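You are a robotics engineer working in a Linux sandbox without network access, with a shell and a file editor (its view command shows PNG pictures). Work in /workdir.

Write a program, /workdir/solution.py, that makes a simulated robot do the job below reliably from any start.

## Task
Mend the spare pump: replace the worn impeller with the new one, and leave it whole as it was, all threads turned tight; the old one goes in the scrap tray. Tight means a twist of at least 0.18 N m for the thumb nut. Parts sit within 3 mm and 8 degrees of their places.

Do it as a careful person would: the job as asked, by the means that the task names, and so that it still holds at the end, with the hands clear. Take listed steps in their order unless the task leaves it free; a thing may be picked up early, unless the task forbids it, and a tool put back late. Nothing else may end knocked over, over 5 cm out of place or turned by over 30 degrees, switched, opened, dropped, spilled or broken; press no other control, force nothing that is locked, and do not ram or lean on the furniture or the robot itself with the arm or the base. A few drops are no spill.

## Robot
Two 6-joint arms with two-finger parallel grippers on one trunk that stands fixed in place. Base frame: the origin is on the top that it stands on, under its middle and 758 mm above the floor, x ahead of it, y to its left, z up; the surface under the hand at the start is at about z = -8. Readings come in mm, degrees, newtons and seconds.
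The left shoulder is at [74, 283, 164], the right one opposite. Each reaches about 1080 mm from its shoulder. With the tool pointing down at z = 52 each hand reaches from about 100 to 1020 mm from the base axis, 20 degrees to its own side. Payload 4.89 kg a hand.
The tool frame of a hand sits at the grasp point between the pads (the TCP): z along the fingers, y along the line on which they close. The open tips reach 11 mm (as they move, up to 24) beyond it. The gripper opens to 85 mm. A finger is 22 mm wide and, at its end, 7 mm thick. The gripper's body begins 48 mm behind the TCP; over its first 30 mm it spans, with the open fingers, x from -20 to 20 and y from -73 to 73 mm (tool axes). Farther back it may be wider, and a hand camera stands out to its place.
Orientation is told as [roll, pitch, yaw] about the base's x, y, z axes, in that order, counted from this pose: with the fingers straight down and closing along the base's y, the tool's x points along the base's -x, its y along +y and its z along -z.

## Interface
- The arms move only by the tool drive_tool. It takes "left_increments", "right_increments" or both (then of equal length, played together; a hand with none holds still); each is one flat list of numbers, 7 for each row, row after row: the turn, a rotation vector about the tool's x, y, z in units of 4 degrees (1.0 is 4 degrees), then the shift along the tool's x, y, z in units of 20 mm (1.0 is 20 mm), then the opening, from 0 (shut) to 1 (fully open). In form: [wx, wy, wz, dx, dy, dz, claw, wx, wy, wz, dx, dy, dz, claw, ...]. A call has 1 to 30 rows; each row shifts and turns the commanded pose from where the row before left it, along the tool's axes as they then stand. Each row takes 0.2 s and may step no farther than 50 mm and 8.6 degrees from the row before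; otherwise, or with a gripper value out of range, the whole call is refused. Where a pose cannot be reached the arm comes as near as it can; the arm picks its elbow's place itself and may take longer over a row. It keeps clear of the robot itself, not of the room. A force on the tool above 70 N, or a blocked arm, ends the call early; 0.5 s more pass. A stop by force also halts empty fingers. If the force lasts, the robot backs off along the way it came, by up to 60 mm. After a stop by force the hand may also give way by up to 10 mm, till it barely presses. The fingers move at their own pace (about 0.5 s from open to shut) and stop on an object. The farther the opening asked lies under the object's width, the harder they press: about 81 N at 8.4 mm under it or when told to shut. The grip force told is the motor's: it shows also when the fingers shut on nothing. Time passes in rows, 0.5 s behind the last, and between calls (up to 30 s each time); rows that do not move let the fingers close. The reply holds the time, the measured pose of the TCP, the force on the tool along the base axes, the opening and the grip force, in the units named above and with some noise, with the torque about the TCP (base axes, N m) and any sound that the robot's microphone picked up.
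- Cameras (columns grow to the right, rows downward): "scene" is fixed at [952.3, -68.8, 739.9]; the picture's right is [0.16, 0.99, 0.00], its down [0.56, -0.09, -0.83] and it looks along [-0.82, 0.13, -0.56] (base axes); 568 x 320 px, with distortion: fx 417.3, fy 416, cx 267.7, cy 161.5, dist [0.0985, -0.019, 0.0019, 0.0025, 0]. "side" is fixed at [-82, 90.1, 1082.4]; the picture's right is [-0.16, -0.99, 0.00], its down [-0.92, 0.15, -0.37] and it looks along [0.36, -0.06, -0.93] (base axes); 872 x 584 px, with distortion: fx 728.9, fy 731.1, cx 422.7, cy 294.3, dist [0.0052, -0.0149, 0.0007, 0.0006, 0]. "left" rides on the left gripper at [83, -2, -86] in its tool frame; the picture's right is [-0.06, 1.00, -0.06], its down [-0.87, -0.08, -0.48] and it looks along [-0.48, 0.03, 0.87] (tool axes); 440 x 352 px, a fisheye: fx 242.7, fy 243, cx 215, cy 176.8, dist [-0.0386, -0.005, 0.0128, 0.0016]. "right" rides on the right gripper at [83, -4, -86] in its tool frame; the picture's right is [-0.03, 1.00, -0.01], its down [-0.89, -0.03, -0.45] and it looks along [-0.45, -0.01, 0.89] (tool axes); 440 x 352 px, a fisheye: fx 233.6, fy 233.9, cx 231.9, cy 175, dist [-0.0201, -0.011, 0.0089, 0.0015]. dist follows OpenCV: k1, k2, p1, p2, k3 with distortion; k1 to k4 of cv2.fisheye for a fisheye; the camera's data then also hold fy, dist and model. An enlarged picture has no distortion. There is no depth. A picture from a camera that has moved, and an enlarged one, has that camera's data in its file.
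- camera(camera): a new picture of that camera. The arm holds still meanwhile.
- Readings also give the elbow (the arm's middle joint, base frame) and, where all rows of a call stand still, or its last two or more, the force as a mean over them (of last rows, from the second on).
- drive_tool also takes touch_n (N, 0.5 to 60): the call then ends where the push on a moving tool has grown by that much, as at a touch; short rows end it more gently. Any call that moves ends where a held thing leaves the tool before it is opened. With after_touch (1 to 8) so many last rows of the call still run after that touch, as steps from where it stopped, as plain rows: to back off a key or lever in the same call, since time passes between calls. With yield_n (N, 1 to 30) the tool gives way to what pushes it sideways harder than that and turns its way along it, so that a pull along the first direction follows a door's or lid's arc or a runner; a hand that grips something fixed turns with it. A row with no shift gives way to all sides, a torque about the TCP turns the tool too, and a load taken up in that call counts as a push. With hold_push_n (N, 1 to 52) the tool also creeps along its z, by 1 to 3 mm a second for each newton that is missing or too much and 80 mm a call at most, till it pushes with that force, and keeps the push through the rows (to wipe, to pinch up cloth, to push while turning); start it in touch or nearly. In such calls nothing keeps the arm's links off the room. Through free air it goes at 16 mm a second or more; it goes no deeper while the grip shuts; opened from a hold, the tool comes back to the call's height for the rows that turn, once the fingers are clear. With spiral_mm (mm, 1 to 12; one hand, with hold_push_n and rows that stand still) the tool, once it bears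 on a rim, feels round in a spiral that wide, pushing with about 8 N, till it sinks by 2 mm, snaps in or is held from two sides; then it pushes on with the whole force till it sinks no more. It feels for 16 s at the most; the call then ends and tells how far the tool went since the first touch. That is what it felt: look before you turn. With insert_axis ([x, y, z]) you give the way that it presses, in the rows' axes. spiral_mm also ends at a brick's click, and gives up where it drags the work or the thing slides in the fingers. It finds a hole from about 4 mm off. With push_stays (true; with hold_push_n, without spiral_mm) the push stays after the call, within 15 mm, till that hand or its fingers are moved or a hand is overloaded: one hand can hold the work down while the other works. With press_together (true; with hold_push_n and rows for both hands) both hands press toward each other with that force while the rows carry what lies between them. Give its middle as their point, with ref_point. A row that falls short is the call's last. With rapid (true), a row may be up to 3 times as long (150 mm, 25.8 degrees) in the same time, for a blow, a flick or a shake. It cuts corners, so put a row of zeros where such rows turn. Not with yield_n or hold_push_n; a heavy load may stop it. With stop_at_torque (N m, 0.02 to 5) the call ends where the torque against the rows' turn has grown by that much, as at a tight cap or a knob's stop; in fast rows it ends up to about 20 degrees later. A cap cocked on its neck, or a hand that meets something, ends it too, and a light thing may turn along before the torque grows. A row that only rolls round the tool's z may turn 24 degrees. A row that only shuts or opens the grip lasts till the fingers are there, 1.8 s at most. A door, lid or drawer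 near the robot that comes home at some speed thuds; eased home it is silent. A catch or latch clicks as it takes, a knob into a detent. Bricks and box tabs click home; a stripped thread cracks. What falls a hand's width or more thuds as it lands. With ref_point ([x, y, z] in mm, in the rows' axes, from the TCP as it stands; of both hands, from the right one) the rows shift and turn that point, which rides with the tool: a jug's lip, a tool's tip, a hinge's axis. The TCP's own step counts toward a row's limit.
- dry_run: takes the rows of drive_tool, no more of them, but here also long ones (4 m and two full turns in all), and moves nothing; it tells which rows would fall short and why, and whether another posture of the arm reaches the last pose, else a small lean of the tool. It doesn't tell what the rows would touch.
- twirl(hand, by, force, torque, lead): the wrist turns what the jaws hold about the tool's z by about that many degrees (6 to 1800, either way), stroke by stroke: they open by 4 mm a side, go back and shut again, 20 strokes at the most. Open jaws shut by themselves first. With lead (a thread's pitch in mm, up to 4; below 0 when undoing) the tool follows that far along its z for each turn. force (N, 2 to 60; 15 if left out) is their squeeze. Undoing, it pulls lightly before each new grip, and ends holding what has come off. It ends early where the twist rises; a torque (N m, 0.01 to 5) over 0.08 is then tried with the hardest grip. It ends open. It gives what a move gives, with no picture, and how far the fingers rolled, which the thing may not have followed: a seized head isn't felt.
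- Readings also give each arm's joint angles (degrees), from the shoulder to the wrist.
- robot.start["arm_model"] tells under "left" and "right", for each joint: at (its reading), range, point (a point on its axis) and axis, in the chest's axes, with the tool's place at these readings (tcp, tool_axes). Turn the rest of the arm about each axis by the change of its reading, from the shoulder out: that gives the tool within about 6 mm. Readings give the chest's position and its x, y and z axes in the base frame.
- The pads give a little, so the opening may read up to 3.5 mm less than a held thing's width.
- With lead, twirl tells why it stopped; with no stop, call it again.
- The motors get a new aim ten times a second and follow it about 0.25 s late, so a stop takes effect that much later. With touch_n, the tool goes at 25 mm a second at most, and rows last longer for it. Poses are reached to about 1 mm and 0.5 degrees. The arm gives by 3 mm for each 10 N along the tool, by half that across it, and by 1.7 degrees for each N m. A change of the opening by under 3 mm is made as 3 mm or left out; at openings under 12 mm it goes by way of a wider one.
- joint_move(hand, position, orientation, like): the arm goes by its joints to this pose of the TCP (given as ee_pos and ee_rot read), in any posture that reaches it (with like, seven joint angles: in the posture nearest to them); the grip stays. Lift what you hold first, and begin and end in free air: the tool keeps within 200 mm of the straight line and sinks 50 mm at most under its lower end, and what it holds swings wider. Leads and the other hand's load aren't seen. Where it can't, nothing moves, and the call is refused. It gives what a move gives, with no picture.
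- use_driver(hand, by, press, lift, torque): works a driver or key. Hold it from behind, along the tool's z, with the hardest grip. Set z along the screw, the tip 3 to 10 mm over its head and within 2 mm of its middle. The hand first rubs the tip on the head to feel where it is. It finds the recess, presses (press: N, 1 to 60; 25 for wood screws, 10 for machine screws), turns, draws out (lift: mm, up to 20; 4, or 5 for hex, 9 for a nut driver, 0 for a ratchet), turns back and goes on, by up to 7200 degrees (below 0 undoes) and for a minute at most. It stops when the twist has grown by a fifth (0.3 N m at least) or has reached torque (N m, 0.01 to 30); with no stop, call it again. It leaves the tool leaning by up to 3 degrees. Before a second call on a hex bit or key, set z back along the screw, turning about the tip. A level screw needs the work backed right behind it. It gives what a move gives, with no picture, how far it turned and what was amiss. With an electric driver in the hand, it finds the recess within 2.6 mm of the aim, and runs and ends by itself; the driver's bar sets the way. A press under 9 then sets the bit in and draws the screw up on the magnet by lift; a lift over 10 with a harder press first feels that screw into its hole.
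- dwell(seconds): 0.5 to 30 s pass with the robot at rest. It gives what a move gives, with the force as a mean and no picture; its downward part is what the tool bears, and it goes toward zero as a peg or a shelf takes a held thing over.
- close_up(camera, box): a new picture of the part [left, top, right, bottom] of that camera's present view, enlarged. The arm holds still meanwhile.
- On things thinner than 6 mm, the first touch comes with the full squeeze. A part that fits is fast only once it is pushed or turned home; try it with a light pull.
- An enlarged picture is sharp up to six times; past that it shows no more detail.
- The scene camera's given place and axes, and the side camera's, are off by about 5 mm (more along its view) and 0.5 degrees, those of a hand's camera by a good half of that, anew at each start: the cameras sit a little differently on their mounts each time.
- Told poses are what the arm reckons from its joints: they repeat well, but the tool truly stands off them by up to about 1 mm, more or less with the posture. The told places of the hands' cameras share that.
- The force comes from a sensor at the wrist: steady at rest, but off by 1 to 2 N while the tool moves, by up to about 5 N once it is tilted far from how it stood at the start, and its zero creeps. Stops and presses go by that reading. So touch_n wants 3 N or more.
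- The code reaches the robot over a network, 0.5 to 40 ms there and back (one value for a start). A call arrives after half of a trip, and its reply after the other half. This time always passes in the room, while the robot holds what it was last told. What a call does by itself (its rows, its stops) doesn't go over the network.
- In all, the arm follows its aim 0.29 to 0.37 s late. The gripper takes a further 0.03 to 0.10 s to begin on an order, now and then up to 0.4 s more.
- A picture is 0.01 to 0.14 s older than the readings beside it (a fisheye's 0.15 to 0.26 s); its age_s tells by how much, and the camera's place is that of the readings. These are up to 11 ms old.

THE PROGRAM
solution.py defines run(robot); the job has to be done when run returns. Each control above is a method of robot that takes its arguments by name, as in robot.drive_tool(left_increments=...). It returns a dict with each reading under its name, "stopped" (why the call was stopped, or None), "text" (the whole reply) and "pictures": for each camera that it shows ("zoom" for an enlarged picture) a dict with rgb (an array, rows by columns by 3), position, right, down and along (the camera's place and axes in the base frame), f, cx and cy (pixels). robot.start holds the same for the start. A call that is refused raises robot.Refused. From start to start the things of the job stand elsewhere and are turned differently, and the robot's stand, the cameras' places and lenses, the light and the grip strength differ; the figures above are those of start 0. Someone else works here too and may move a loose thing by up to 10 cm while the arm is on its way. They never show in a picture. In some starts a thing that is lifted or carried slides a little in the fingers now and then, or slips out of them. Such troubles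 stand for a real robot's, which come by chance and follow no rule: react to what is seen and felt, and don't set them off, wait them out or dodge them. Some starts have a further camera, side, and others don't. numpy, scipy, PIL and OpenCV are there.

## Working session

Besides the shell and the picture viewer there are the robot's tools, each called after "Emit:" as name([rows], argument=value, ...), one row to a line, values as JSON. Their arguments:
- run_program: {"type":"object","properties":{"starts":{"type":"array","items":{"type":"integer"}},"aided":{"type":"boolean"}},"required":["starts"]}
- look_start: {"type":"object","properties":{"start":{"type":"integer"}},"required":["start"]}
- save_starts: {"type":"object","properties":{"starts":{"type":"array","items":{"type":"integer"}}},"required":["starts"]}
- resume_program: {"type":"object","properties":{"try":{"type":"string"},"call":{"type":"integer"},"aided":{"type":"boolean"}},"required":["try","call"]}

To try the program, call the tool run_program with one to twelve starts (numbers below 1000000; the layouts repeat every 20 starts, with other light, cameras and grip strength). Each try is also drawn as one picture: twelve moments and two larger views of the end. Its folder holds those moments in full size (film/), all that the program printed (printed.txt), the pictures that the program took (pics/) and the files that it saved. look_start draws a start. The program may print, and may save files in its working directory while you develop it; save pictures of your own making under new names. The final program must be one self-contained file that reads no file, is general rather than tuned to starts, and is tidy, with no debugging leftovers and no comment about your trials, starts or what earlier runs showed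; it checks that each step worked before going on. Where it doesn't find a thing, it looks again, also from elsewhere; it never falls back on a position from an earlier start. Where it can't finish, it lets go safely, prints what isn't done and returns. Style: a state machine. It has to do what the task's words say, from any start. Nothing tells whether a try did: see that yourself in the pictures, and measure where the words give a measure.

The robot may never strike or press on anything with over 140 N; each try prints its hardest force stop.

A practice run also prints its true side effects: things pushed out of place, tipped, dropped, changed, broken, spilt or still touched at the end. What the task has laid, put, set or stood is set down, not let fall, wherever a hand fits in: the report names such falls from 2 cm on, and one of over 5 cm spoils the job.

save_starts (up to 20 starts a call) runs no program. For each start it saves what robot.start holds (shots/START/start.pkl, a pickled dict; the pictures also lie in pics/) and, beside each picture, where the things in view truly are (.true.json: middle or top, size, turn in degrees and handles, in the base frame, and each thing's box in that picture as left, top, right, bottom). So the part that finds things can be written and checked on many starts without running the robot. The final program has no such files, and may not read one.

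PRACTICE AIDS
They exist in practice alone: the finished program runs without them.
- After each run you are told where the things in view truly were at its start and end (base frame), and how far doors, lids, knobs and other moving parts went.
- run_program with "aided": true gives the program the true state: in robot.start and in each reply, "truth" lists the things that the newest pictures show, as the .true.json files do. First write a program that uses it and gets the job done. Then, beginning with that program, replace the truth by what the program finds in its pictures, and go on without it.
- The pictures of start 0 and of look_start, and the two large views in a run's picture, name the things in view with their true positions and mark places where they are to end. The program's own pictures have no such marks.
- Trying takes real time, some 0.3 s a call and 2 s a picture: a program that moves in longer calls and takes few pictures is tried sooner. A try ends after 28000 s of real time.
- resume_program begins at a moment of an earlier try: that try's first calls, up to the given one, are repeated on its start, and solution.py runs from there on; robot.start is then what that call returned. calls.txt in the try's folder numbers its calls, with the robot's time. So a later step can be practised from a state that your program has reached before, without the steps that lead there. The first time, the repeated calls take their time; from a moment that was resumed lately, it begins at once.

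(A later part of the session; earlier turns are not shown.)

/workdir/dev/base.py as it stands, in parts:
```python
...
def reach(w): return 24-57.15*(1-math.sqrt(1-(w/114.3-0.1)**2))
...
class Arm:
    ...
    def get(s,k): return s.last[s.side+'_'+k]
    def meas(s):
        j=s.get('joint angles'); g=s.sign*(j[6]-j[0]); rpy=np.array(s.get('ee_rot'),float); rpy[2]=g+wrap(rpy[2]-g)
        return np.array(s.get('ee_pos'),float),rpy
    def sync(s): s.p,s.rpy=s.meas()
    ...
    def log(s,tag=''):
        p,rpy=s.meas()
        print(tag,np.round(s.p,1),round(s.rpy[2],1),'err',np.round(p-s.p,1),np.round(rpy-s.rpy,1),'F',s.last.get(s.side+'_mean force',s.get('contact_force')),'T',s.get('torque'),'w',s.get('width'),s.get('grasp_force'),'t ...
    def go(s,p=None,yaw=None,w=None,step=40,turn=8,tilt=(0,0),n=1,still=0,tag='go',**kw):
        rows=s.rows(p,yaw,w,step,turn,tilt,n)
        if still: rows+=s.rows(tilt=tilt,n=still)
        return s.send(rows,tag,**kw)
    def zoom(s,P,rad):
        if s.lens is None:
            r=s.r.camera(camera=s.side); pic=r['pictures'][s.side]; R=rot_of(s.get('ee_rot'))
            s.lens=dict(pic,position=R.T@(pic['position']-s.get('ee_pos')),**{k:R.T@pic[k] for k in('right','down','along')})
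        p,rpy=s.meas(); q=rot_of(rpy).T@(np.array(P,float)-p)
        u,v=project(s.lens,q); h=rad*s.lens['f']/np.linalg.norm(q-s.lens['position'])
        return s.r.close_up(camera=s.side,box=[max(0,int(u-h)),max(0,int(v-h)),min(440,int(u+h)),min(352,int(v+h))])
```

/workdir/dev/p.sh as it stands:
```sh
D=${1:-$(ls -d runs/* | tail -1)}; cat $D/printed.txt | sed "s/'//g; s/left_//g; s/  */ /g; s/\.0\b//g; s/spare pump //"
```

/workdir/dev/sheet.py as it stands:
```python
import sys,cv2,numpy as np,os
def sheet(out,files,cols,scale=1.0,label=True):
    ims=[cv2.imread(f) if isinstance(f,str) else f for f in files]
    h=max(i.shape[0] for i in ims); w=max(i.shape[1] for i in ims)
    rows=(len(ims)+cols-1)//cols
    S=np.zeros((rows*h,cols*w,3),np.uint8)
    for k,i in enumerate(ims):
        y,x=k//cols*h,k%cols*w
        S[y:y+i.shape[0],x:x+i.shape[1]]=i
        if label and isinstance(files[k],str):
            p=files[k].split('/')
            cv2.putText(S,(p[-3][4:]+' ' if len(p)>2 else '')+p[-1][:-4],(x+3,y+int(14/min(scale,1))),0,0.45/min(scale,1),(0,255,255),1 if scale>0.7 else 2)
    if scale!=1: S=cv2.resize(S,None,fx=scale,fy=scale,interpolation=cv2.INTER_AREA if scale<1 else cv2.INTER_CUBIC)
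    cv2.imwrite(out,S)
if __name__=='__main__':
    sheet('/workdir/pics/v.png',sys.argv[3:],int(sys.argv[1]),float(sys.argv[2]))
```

View /workdir/pics/v.png

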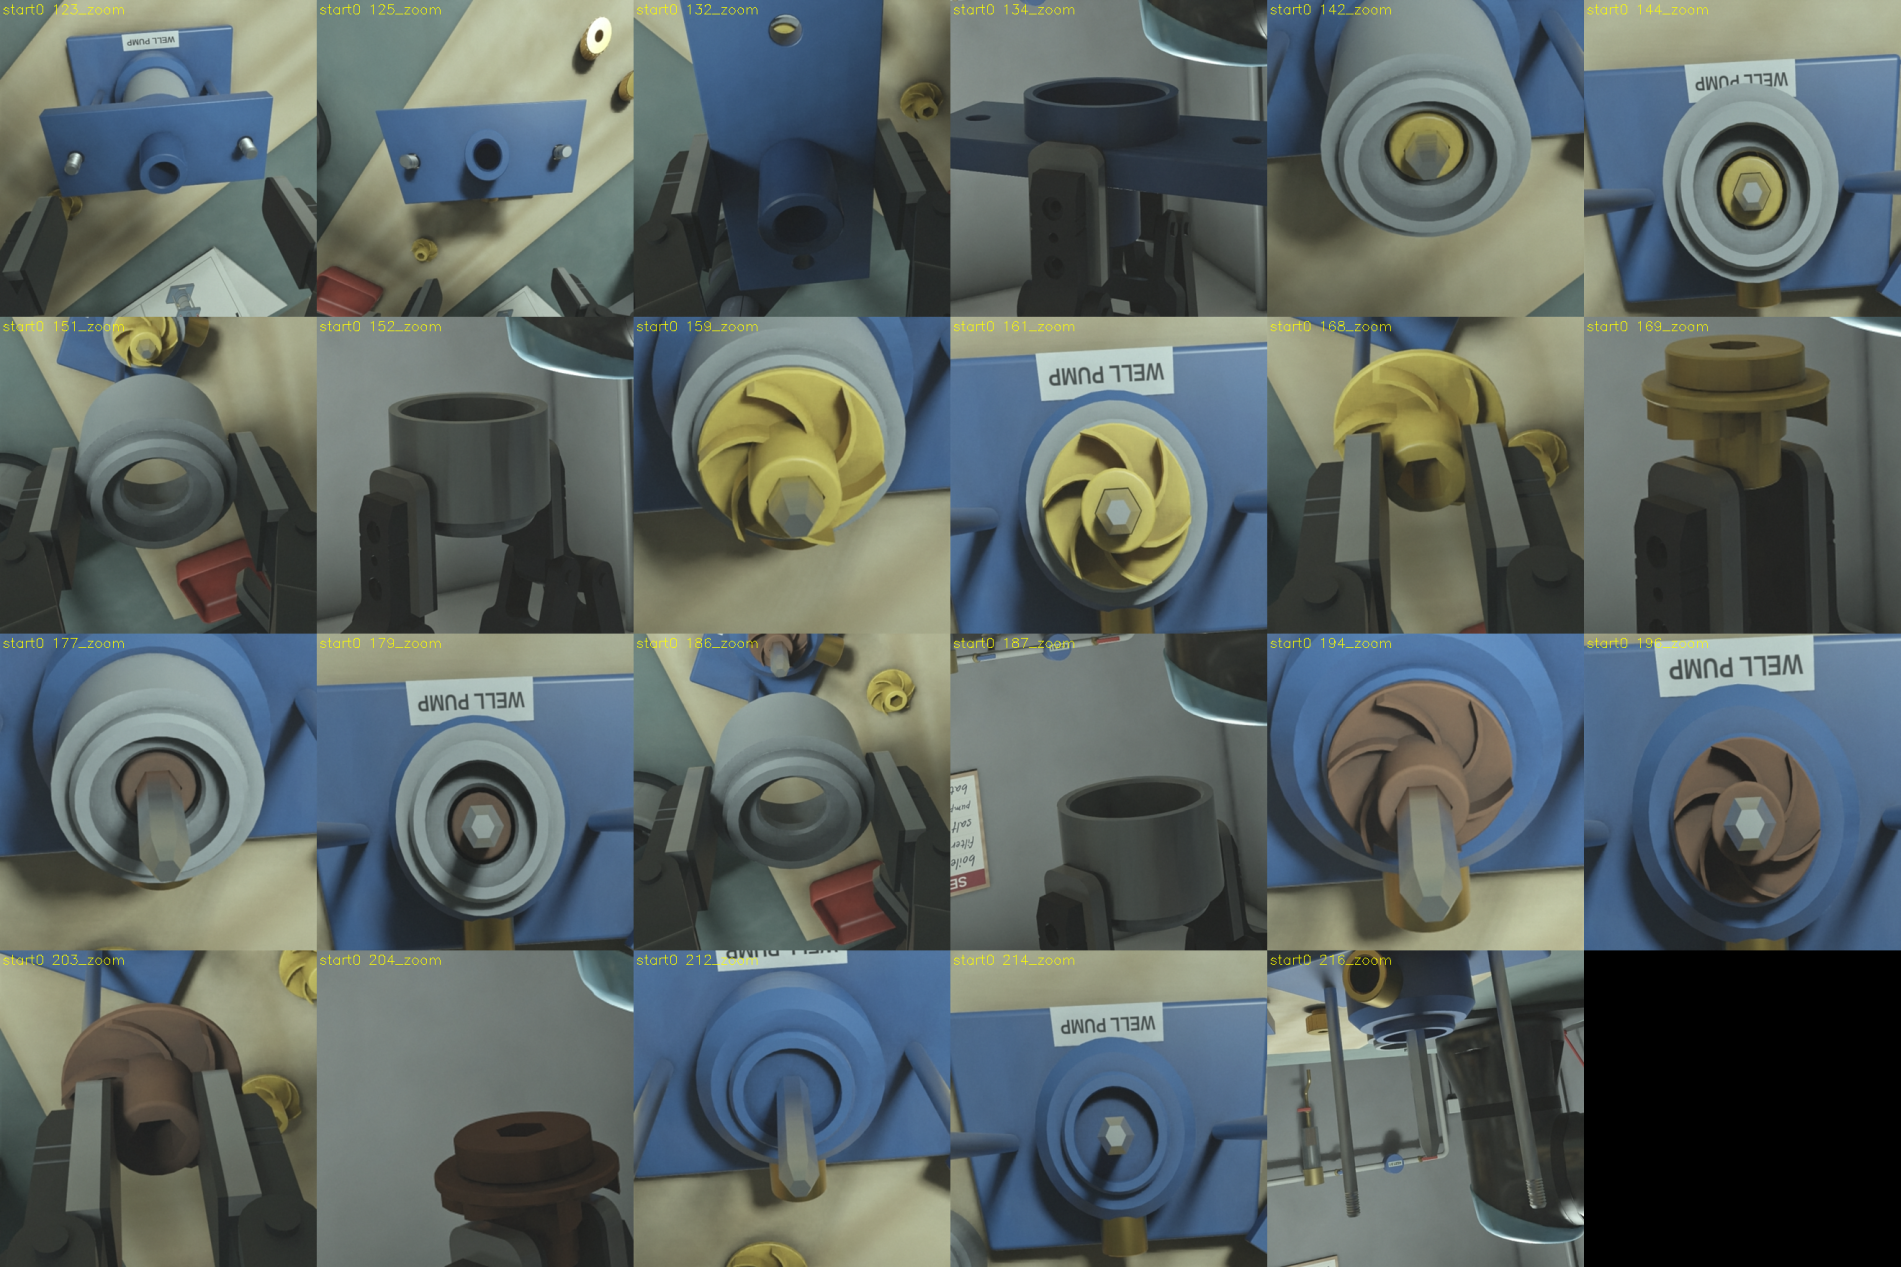

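```bash
cd /workdir; sh dev/p.sh | grep -n "" | sed -n '24,40p' | cut -c1-200
```

```text
24:up [226. 86. 227.6] -121 err [-0.9 1.3 -1.1] [ 0. 0.1 -0.1] F [-0.62, -0.3, 0.28] T [0.08, -0.01, 0] w 50.4 39 t 214.8 40
25:go [210. 230. 220.] -90 err [-0.5 1.4 -0.7] [ 0.2 -0.2 -0.3] F [-0.3, -0.3, -0.2] T [0.04, -0.06, 0.02] w 50.4 39.5 t 216.2 43
26:go [210. 230. 47.6] -90 err [-0.2 1.1 -1. ] [ 0.2 -0.1 -0.4] F [-0.3, -0.6, 0.1] T [0.08, -0.03, 0.01] w 50.4 39.3 t 217.8 44
27:set [210. 230. 32.6] -90 err [0.3 0.9 5.7] [ 0.2 -0.1 -0.3] F [-0.2, -0.2, -0.1] T [0.03, -0.03, 0.01] w 50.4 39.3 t 219.2 45
28:go [210. 230. 32.6] -90 err [0.3 0.9 5.7] [ 0.2 -0.1 -0.3] F [-0.29, -0.19, 0.27] T [0.04, -0.01, 0.02] w 66.4 0 t 220.2 46
29:go [210. 230. 200.] -90 err [-1.4 1.3 5.7] [ 0.3 -0.2 -0.3] F [-0.3, -0.5, -0.4] T [0.07, -0.05, 0] w 66.4 0.1 t 221.8 47
30:look [226. 86. 165.] -56 err [-1.1 0.9 6. ] [ 0. -0.2 -0.1] F [-0.05, -1.14, 0.4] T [0.06, -0.03, 0.01] w 85.1 0.1 t 223.8 48
31:[(foot, [226, 86, 68], -146, 0, [0, 136]), (stage bowl, [226, 86, 62], -146, 0, [45, 80]), (impeller, [226, 86, 87], -146, 0, [73, 101])]
32:look [272.5 17.1 160. ] -56 err [-0.3 1.1 5.6] [ 0. -0.2 -0.2] F [0.03, -0.74, 0.47] T [0.01, 0.01, 0.01] w 85.1 0 t 225.4 49
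33:go [226. 86. 190.] -121 err [-0.7 1.2 5. ] [0.3 0.2 0. ] F [-0.4, -0.6, 0.5] T [0.1, -0.07, 0.02] w 33.3 0 t 228.1 51
34:go [226. 86. 114.9] -121 err [-0.4 1.2 4.9] [0.2 0.3 0.1] F [-0.2, -0.6, 0.2] T [0.07, -0.05, 0.03] w 33.3 0 t 229.9 52
35:grip [226. 86. 114.9] -121 err [0. 0.9 6. ] [0.3 0.3 0.1] F [0.06, -0.99, 1.38] T [0.09, -0.07, 0.03] w 17.3 39.5 t 231.3 54
36:lift [226. 86. 154.9] -121 err [ 0.2 0.8 -31. ] [0.4 0.3 0.1] F [-1.3, 0.1, 5.3] T [0.07, -0.09, 0.02] w 17.3 39.6 t 232.5 57
37: STOP stopped in row 4 (left hand): the force on the tool changed by as much as was asked; the commanded pose now lies on the rows line, as far along as th
38:up [226. 86. 230.9] -120.9 err [ 0. 0.8 -1.8] [-0. -0.2 0. ] F [-0.37, -0.25, 0.81] T [0.09, 0, 0.01] w 17.3 39 t 234.3 60
39:go [280. -20. 220.] -90 err [-2.7 3.8 -2. ] [-0.9 1.3 0.4] F [-10.5, 16.1, 5.2] T [0.68, 0.25, 0.31] w 17.3 39.3 t 235.8 62
40:go [280. -20. 50.9] -90 err [ -5.2 -1.6 102.4] [ 1.2 -0.5 0.1] F [-4.2, 2.3, -8.5] T [-0.21, 0.18, -0.02] w 17.9 42.6 t 237 63
```

```bash
cd /workdir; python3 - <<'E'
import json,glob,numpy as np
rows=[]
for s in range(20):
    th={}
    for f in sorted(glob.glob(f'shots/{s}/pics/*.true.json')):
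        for t in json.load(open(f))['things']:
            if 'centre' in t: th[(t['name'],tuple(t['centre']))]=t
    g=lambda n:sorted([t for k,t in th.items() if k[0]==n],key=lambda t:t['centre'][2])
    f=g('spare pump foot')[0]; i=g('impeller')[0]; b=g('stage bowl'); h=g('pump head')[0]; n=g('thumb nut')
    z0=np.mean([f['centre'][2]-f['size'][2]/2,f['foot_top_z'][0],i['foot_top_z'][0]])
    sx=(f['size'][0]+f['size'][1]+h['size'][0])/(138+96.6+123.4); sz=f['size'][2]/130
    rows.append([sx,sz,z0,i['tilt'],f['size'][0]/sx,f['size'][1]/sx,h['size'][0]/sx,h['size'][1]/sx,b[0]['size'][0]/sx,i['size'][0]/sx,n[0]['size'][0]/sx,np.hypot(*(np.array(n[0]['centre'])-n[1]['centre'])[:2])/sx,
      i['size'][2]/sz,b[0]['size'][2]/sz,h['size'][2]/sz,n[0]['size'][2]/sz,(b[0]['centre'][2]-z0)/sz,(b[-1]['centre'][2]-z0)/sz,(h['centre'][2]-z0)/sz,(n[0]['centre'][2]-z0)/sz])
rows=np.array(rows)
for k,n in enumerate('sx sz z0 tilt footL footW headL headW bowlD impD nutD rods impH bowlH headH nutH b0z b1z headz nutz'.split()): print(n,rows[:,k].mean().round(2),rows[:,k].std().round(2),rows[:,k].min().round(2),rows[:,k].max().round(2),'s0',rows[0,k].round(3))
E
cat > dev/e5.py <<'E'
def run(robot):
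    a=Arm(robot,'left')
    C=np.array([226,86,0.]); Y=-146; log=[]
    def to(p,yaw,fine=0,**k):
        a.sync(); a.go(p,yaw,**k)
        for i in range(fine): a.sync(); a.go(p,yaw,still=1,tag='fine')
    def look(name,P,rad,yaws=(-146+25,-146+25+120,-146+25+240),h=160):
        P=np.array(P,float)
        for k,y in enumerate(yaws):
            off=45 if k==1 else 0
            to([P[0]+off*math.cos(math.radians(y)),P[1]+off*math.sin(math.radians(y)),h],y,w=85,still=2,turn=24,rapid=True)
            r=a.zoom(P,rad); log.append((name,r['pictures']['zoom'],a.meas(),a.get('width'),r['truth']))
    def move(name,tipz,w,yaw,dest,foot):
        z=tipz+reach(w)
        to(C+[0,0,190],yaw,w=w+16,turn=24,rapid=True)
        to(C+[0,0,z],yaw,fine=2,step=15)
        a.go(w=w-5,still=2,tag='grip')
        r=a.zoom(C+[0,0,tipz],max(w*.8,28)); log.append((name+'_held',r['pictures']['zoom'],a.meas(),a.get('width'),r['truth']))
        for dz in (1,1,2,4,8,16,16,16) if 'imp' in name else (2,20):
            a.go(a.p+[0,0,dz],step=5,still=2,tag='lift')
        to(C+[0,0,z+150-foot],yaw)
        to([*dest,z+150-foot],-90)
        to([*dest,z-foot+6],-90); to([*dest,z-foot-5],-90,touch_n=4,step=2,tag='set'); print(a.last['text'].split('\n')[-1]); a.sync(); a.go(w=w+16)
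        look(name+'_free',[*dest,17],max(w*.8,28) if name!='head' else 75,yaws=(-90,-20) if dest[1]<0 else (-150,-70),h=110)
        to([*dest,200],None)
    to([330,229,200],-90); look('nut',[330,229,10],20,yaws=(-170,-90,0),h=50); to([330,229,200],-90)
    look('head',C+[0,0,125],72,yaws=(-200,-146,-90,-20,50,120),h=180)
    move('head',113,52,Y,(330,300),102)
    look('bowl1',C+[0,0,100],36)
    move('bowl1',88,50,Y+25,(230,270),73)
    look('imp1',C+[0,0,92],30)
    move('imp1',91,17,Y+25,(280,-40),74)
    look('bowl0',C+[0,0,79],38)
    move('bowl0',60,50,Y+25,(250,-150),45)
    look('imp0',C+[0,0,70],34)
    move('imp0',63,17,Y+25,(220,-220),46)
    look('foot',C+[0,0,65],45)
    look('footw',C+[0,0,65],100,h=200)
    pickle.dump(log,open('log.pkl','wb'))
E
cat dev/base.py dev/e5.py > solution.py
```

```text
sx 0.99 0.03 0.93 1.05 s0 0.98
sz 0.99 0.05 0.89 1.08 s0 1.054
z0 2.76 2.75 -1.17 7.17 s0 -0.167
tilt 0.0 0.0 0.0 0.0 s0 0.0
footL 138.07 0.29 137.61 138.58 s0 137.692
footW 96.58 0.24 96.15 97.07 s0 96.895
headL 123.34 0.24 122.88 123.77 s0 123.413
headW 53.37 0.38 52.85 53.96 s0 53.037
bowlD 51.61 0.3 51.0 51.97 s0 50.997
impD 39.64 0.26 39.13 40.11 s0 39.778
nutD 24.8 0.26 24.32 25.21 s0 24.479
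rods 95.81 0.42 94.58 96.45 s0 95.614
impH 25.86 0.31 25.39 26.42 s0 25.62
bowlH 32.74 0.32 32.24 33.21 s0 32.263
headH 44.29 0.4 43.65 44.83 s0 43.65
nutH 16.29 0.32 15.85 16.81 s0 16.131
b0z 59.35 0.38 58.61 60.0 s0 58.99
b1z 86.42 0.44 85.63 87.21 s0 86.509
headz 119.16 0.56 118.28 120.35 s0 118.771
nutz 126.35 0.76 124.92 128.0 s0 126.363
```

Emit:
resume_program(try="005_start0", call=90, aided=true)

```text
start 0: the program ran to its end; ended at 379 s after 161 calls; force stops 1, the hardest at 82 N; side effects: wp worn was dropped, not set down; picture: runs/009_start0/film.png
truly, at the start (base frame, mm): spare pump foot middle [226.0, 86.0, 68.0], turned -146.0 degrees; impeller middle [204.0, -75.0, 13.0], turned 151.0 degrees; stage bowl middle [226.0, 86.0, 62.0], turned -146.0 degrees; stage bowl middle [226.0, 86.0, 91.0], turned -146.0 degrees; pump head middle [226.0, 86.0, 125.0], turned -146.0 degrees; thumb nut middle [265.0, 112.0, 135.0], turned 136.0 degrees; thumb nut middle [187.0, 60.0, 133.0], turned -44.0 degrees; scrap top [119.0, -225.0, 4.0], turned 80.0 degrees; spare pump leaflet middle [429.0, -286.0, 118.0], turned -107.0 degrees; grey primer tin middle [577.0, 124.0, 63.0], turned -66.0 degrees
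truly, at the end (base frame, mm): spare pump foot middle [226.0, 86.0, 68.0], turned -146.0 degrees; impeller middle [204.0, -76.0, 13.0], turned 151.0 degrees; stage bowl middle [250.0, -150.0, 17.0], turned -116.0 degrees; impeller middle [280.0, -39.0, 13.0], turned -117.0 degrees; stage bowl middle [231.0, 271.0, 17.0], turned -115.0 degrees; pump head middle [330.0, 301.0, 24.0], turned -90.0 degrees; thumb nut middle [269.0, 230.0, 8.0], turned 130.0 degrees; thumb nut middle [330.0, 230.0, 8.0], turned -61.0 degrees; worn impeller middle [216.0, -218.0, 13.0], turned -129.0 degrees; scrap top [119.0, -225.0, 4.0], turned 80.0 degrees; pump parts board middle [240.0, 60.0, -4.0], turned -106.0 degrees; grey primer tin middle [577.0, 124.0, 63.0], turned -66.0 degrees; scrap tray middle [119.0, -225.0, 13.0], turned 80.0 degrees; spare pump leaflet middle [429.0, -286.0, 118.0], turned -107.0 degrees
1  0.1] F [-0.34, -0.68, 0.07] T [0.08, -0.03, 0.01] w 17.3 39.1 t 335.7 150
lift [226.   86.  134.9] -121.0 err [-0.1  0.3 -0.6] [ 0.2 -0.1  0.1] F [-0.33, -0.28, 0.16] T [0.04, -0.06, 0.0] w 17.3 39.0 t 337.5 152
lift [226.   86.  150.9] -121.0 err [-0.4  0.3 -0.3] [ 0.2 -0.1  0.1] F [-0.15, -0.51, 0.17] T [0.07, -0.07, 0.0] w 17.3 39.2 t 339.3 153
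go [226.   86.  190.9] -121.0 err [ 0.2 -0.5 -0.3] [-0.5  0.2  0.1] F [-0.6, -0.5, 0.4] T [0.07, -0.08, 0.0] w 17.3 38.6 t 340.3 154
go [ 220.  -220.   190.9] -90.0 err [-1.4 -0.8  1.7] [-0.1 -0.1 -0.5] F [-0.4, -0.4, 0.2] T [0.06, -0.05, 0.02] w 17.3 39.2 t 342.5 156
go [ 220.  -220.    46.9] -90.0 err [ -1.4  -0.2 141. ] [-0.2 -0.1 -0.6] F [-0.3, -0.4, 0.6] T [0.05, -0.04, 0.02] w 17.3 38.6 t 343.3 157
   SHORT
set [ 220.  -220.    35.9] -90.0 err [-1.400e+00 -1.000e-01  1.519e+02] [-0.2 -0.1 -0.6] F [-0.4, -0.5, 0.4] T [0.08, -0.06, 0.02] w 17.3 37.7 t 360.3 170
   SHORT
chest axes: [[1.0, 0.0, 0.0], [0.0, 1.0, 0.0], [0.0, 0.0, 1.0]]
go [ 218.6 -220.1  187.8] -90.6 err [-0.1  0.   0. ] [ 0.3 -0.2  0.5] F [-0.4, -0.4, 0.4] T [0.06, -0.06, 0.02] w 32.8 0.0 t 361.7 171
go [ 220. -220.  110.] -90.0 err [ 7.1  3.3 73.8] [-0.3 -0.6 -1. ] F [23.6, 10.3, -5.4] T [-0.3, 0.45, -0.53] w 83.5 0.0 t 363.1 172
   SHORT
go [ 262.3 -235.4  110. ] -20.0 err [-29.4  23.6  70.1] [ -2.7  -2.6 -61.1] F [4.6, 0.9, 3.6] T [0.02, 0.18, 0.08] w 85.1 0.1 t 364.0 173
   STOP stopped in row 2 (left hand): the force on the tool passed its limit at 82 N (the readings are from after the stop) (hand on the other arm); the comma
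go [ 220. -220.  200.] -81.1 err [ 12.1   9.6 -19.4] [-1.6 -1.9 -0.7] F [3.8, 2.0, 3.1] T [-0.09, 0.34, -0.08] w 85.1 0.0 t 364.9 174
   SHORT
go [226.  86. 160.] -121.0 err [-2.  -0.6 -0.5] [0.3 0.4 0.1] F [-0.26, 0.07, 0.12] T [0.09, -0.06, 0.0] w 85.1 0.1 t 367.4 175
go [271.   85.2 160. ] -1.0 err [ 0.6 -0.4 -0.5] [-0.2  0.2  0.1] F [-0.46, -0.37, 0.29] T [0.05, -0.09, 0.02] w 85.1 0.0 t 369.5 176
go [226.  86. 160.] 119.0 err [-0.4  0.4  0.6] [-0.3 -0.1  0.1] F [-0.36, -0.4, 0.55] T [0.06, 0.02, 0.02] w 85.1 0.1 t 371.5 178
go [226.  86. 200.] -121.0 err [0.3 0.4 0.4] [-0.3  0.  -0.1] F [-0.26, -0.71, 0.04] T [0.14, -0.05, 0.02] w 85.1 0.1 t 374.7 180
go [271.   85.2 200. ] -1.0 err [-0.1  0.1  0.1] [-0.1 -0.1  0. ] F [-0.5, -0.33, 0.31] T [0.02, -0.1, 0.02] w 85.1 0.0 t 377.0 181
go [226.  86. 200.] 119.0 err [-0.  -0.4 -0.1] [-0.1  0.2  0. ] F [-0.3, -0.58, 0.32] T [0.09, -0.03, 0.01] w 85.1 0.0 t 379.2 183
```

```bash
cd /workdir; sh dev/p.sh | grep -v "^go\|^look" | cut -c1-150; ls $(ls -d runs/* | tail -1)
```

```text
fine [226. 86. 133.3] -146 err [ 0.2 0. -0.3] [ 0. -0.2 0.1] F [-0.2, -0.4, 0.5] T [0.04, -0.04, 0.01] w 68 0.1 t 198.3 20
fine [226. 86. 133.3] -146 err [ 0.2 0. -0.3] [ 0. -0.2 0.1] F [-0.4, -0.5, 0.1] T [0.05, -0.07, 0.02] w 68 0 t 199.3 21
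grip [226. 86. 133.3] -146 err [ 0.4 -0.1 0.1] [-0.1 0.3 0.1] F [-0.23, -0.56, 0.78] T [0.11, -0.15, 0.01] w 52.5 39.6 t 200.7 25
lift [226. 86. 135.3] -146 err [ 0.2 0. -0.7] [-0.2 0.2 0.1] F [-0.55, -0.47, -2.16] T [0.11, -0.09, 0.01] w 52.5 39.6 t 201.9 28
lift [226. 86. 155.3] -146 err [0. 0. 0.1] [-0.2 0.2 0.1] F [-0.16, -0.4, -2.67] T [0.08, -0.01, 0.01] w 52.5 40.3 t 203.7 30
set [330. 300. 26.3] -90 err [0.3 0.6 9.5] [ 0.1 0. -0.2] F [-0.6, -0.2, -1.2] T [0.01, -0.07, 0.01] w 52.5 39.7 t 209.1 36
 STOP stopped in row 3 (left hand): the force on the tool changed by as much as was asked; the commanded pose now lies on the rows line, as far along 
stopped in row 3 (left hand): the force on the tool changed by as much as was asked; the commanded pose now lies on the rows line, as far along as the
fine [226. 86. 108.6] -121 err [ 0. -0.1 -0.4] [ 0. -0.1 0.1] F [-0.1, -0.7, 0.5] T [0.09, -0.02, 0.01] w 66.4 0 t 227.4 49
fine [226. 86. 108.6] -121 err [ 0. -0.1 -0.4] [ 0. -0.1 0.1] F [-0.1, -0.5, 0.5] T [0.07, -0.04, 0.01] w 66.4 0 t 228.4 50
grip [226. 86. 108.6] -121 err [0.2 0.1 0.8] [ 0.1 -0.1 -0.4] F [-0.71, -0.11, 2.02] T [0.07, -0.14, 0.01] w 50.4 39.7 t 229.8 53
lift [226. 86. 110.6] -121 err [0.1 0.2 0.3] [ 0. -0.1 -0.4] F [-0.43, -0.43, -0.14] T [0.08, -0.11, 0.02] w 50.4 39.1 t 231.1 55
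lift [226. 86. 130.6] -121 err [0. 0.1 0.4] [ 0. -0.1 -0.4] F [-0.16, -0.74, -0.31] T [0.1, -0.04, 0.02] w 50.4 39.1 t 233.1 57
 SHORT
set [230. 270. 30.6] -90 err [ 0.5 0.5 20.7] [0.1 0.1 0. ] F [-0.2, -0.6, -0.1] T [0.09, -0.05, 0.02] w 50.4 39 t 239.9 62
 SHORT
chest axes: [[1, 0, 0], [0, 1, 0], [0, 0, 1]]
fine [226. 86. 114.9] -121 err [-0.4 0.1 0.2] [-0.1 -0.3 -0.1] F [-0.3, -0.3, 0.5] T [0.03, -0.04, 0.02] w 32.8 0 t 257 73
fine [226. 86. 114.9] -121 err [ 0.5 -0.4 0.1] [0.2 0.4 0.4] F [-0.5, 0, 0.7] T [0, -0.08, 0.02] w 32.8 0.1 t 258 73
grip [226. 86. 114.9] -121 err [-0.5 -0.1 0.3] [0.2 0.4 0.4] F [-0.31, -0.1, 1.01] T [0.1, -0.08, 0.03] w 17.3 34.9 t 259.4 75
lift [226. 86. 115.9] -121 err [-0.5 -0.1 -0.7] [0.2 0.4 0.4] F [-0.16, -0.13, 1.08] T [0.04, -0.06, 0.03] w 17.3 34.8 t 260.6 78
lift [226. 86. 116.9] -121 err [-0.5 -0.1 -1.7] [0.2 0.4 0.4] F [0, -0.72, -2.51] T [0, -0.06, 0.04] w 17.3 34.3 t 261.9 80
lift [226. 86. 118.9] -121 err [-0.5 -0.1 -3.7] [0.2 0.3 0.4] F [0.47, -1.36, -8.97] T [0.05, -0.09, 0.03] w 17.3 34.6 t 263.1 82
lift [226. 86. 122.9] -121 err [-0.6 0. -5.1] [-0.1 0.4 0.4] F [-1.05, 0.77, -13.65] T [0.12, -0.02, 0.01] w 17.3 34.5 t 264.2 84
lift [226. 86. 130.9] -121 err [-0.2 -0.4 -4.7] [0.2 0.3 0.4] F [-0.78, -0.53, -14.03] T [0.04, -0.08, 0.01] w 17.3 34.8 t 265.6 86
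lift [226. 86. 146.9] -121 err [ 0.1 -0.7 4. ] [0.2 0.4 0.4] F [-0.41, -0.34, 0.12] T [0, -0.06, 0.01] w 17.3 34.5 t 267.4 89
lift [226. 86. 162.9] -121 err [ 0.1 -0.9 -0.6] [0.2 0.4 0.4] F [-0.08, -0.66, 0.28] T [0.1, -0.04, 0.02] w 17.3 34.2 t 269.2 90
lift [226. 86. 178.9] -121 err [-0.2 -0.4 -0.8] [0.2 0.4 0.4] F [-0.84, 0.07, 0.41] T [0.01, -0.14, 0.01] w 17.3 34.7 t 271.1 92
set [280. -40. 35.9] -90 err [0.3 0.4 5.6] [-0.1 0. 0. ] F [-0.4, -0.5, 0.7] T [0.08, -0.05, 0.01] w 17.3 34.1 t 276.3 97
 STOP stopped in row 6 (left hand): the force on the tool changed by as much as was asked; the commanded pose now lies on the rows line, as far along 
stopped in row 6 (left hand): the force on the tool changed by as much as was asked; the commanded pose now lies on the rows line, as far along as the
fine [226. 86. 80.6] -121 err [ 0. 0.1 -0.4] [ 0.2 -0.3 0. ] F [-0.2, -0.7, 1] T [0.08, -0.03, 0.02] w 66.4 0.1 t 294 108
fine [226. 86. 80.6] -121 err [ 0.1 -0.2 0.7] [0. 0.2 0. ] F [-0.2, -0.8, 0.6] T [0.11, -0.03, 0.01] w 66.4 0 t 295 109
grip [226. 86. 80.6] -121 err [ 0.1 -0.3 0.9] [0.1 0.2 0. ] F [-0.51, -0.15, 2.51] T [0, -0.06, 0.01] w 50.4 39.4 t 296.4 111
lift [226. 86. 82.6] -121 err [ 0.3 0. -0.5] [0. 0.2 0. ] F [-0.3, -0.28, 0.01] T [0.03, -0.06, 0.01] w 50.4 39.1 t 297.7 113
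lift [226. 86. 102.6] -121 err [ 0.1 0.1 -0.2] [0. 0.2 0. ] F [-0.25, -0.2, -0.07] T [0.03, 0.01, 0.01] w 50.4 39.6 t 299.5 115
set [ 250. -150. 30.6] -90 err [ 0.5 -0.5 5.7] [ 0.1 -0.2 -0.1] F [-0.6, -0.7, 0.8] T [0.08, -0.08, 0.02] w 50.4 39.5 t 305.7 120
 STOP stopped in row 6 (left hand): the force on the tool changed by as much as was asked; the commanded pose now lies on the rows line, as far along 
stopped in row 6 (left hand): the force on the tool changed by as much as was asked; the commanded pose now lies on the rows line, as far along as the
fine [226. 86. 86.9] -121 err [0.4 0. 0.3] [0. 0.3 0. ] F [-0.3, -0.4, 0.2] T [0.07, -0.05, 0.01] w 33.3 0.1 t 323.6 132
fine [226. 86. 86.9] -121 err [-0.7 0.3 -0.9] [ 0.1 -0.1 0.1] F [-0.3, -0.3, 0.9] T [0.06, -0.04, 0.02] w 33.3 0.1 t 324.6 132
grip [226. 86. 86.9] -121 err [-0.6 0.2 -0.7] [ 0.2 -0.1 0.1] F [-0.39, -0.52, 1.16] T [0.08, -0.11, 0.03] w 17.3 39.6 t 326 134
lift [226. 86. 87.9] -121 err [-0.6 0.3 -1.7] [ 0.2 -0.1 0.1] F [-0.05, -0.94, 0.01] T [0.06, -0.07, 0.03] w 17.3 39 t 328.1 138
lift [226. 86. 88.9] -121 err [-0.6 0.3 -2.7] [ 0.2 -0.1 0.1] F [0.35, -1.31, -5.66] T [0.06, -0.07, 0.04] w 17.3 39.1 t 329.3 140
lift [226. 86. 90.9] -121 err [-0.6 0.2 -2.9] [ 0.1 -0.1 0.1] F [-0.38, -0.32, -7.33] T [0.06, -0.06, 0.01] w 17.3 39.2 t 330.5 142
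lift [226. 86. 94.9] -121 err [-0.5 0.2 0.5] [ 0.1 -0.2 0.1] F [-0.92, -0.09, -9.74] T [0.04, -0.01, 0.02] w 17.3 38.8 t 332.5 146
lift [226. 86. 102.9] -121 err [0. 0. 2.8] [ 0.2 -0.1 0.1] F [-1.75, -0.09, 0.13] T [0.07, -0.05, 0.01] w 17.3 39.2 t 333.9 148
lift [226. 86. 118.9] -121 err [ 0. 0.1 -1.2] [ 0.2 -0.1 0.1] F [-0.34, -0.68, 0.07] T [0.08, -0.03, 0.01] w 17.3 39.1 t 335.7 150
lift [226. 86. 134.9] -121 err [-0.1 0.3 -0.6] [ 0.2 -0.1 0.1] F [-0.33, -0.28, 0.16] T [0.04, -0.06, 0] w 17.3 39 t 337.5 152
lift [226. 86. 150.9] -121 err [-0.4 0.3 -0.3] [ 0.2 -0.1 0.1] F [-0.15, -0.51, 0.17] T [0.07, -0.07, 0] w 17.3 39.2 t 339.3 153
 SHORT
set [ 220. -220. 35.9] -90 err [-1.400e+00 -1.000e-01 1.519e+02] [-0.2 -0.1 -0.6] F [-0.4, -0.5, 0.4] T [0.08, -0.06, 0.02] w 17.3 37.7 t 360.3 170
 SHORT
chest axes: [[1, 0, 0], [0, 1, 0], [0, 0, 1]]
 SHORT
 STOP stopped in row 2 (left hand): the force on the tool passed its limit at 82 N (the readings are from after the stop) (hand on the other arm); the
 SHORT
calls.txt
film
film.png
log.pkl
pics
printed.txt
solution.py
```

```bash
cd /workdir; cp runs/009_start0/log.pkl dev/geo.pkl; cat > dev/v0.py <<'E'
import pickle,sys,cv2,numpy as np
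sys.path.insert(0,'dev')
from base import *
from sheet import sheet
L=pickle.load(open('dev/geo.pkl','rb'))
print([(i,l[0]) for i,l in enumerate(L)])
sel=[int(a) for a in sys.argv[1:]]
sheet('pics/v.png',[L[i][1]['rgb'][...,::-1].copy() for i in sel],4)
E
python3 dev/v0.py 0 1 3 5 10 11 16 17 22 23 36 37
```

```text
[(0, 'nut'), (1, 'nut'), (2, 'nut'), (3, 'head'), (4, 'head'), (5, 'head'), (6, 'head'), (7, 'head'), (8, 'head'), (9, 'head_held'), (10, 'head_free'), (11, 'head_free'), (12, 'bowl1'), (13, 'bowl1'), (14, 'bowl1'), (15, 'bowl1_held'), (16, 'bowl1_free'), (17, 'bowl1_free'), (18, 'imp1'), (19, 'imp1'), (20, 'imp1'), (21, 'imp1_held'), (22, 'imp1_free'), (23, 'imp1_free'), (24, 'bowl0'), (25, 'bowl0'), (26, 'bowl0'), (27, 'bowl0_held'), (28, 'bowl0_free'), (29, 'bowl0_free'), (30, 'imp0'), (31, 'imp0'), (32, 'imp0'), (33, 'imp0_held'), (34, 'imp0_free'), (35, 'imp0_free'), (36, 'foot'), (37, 'foot'), (38, 'foot'), (39, 'footw'), (40, 'footw'), (41, 'footw')]
```

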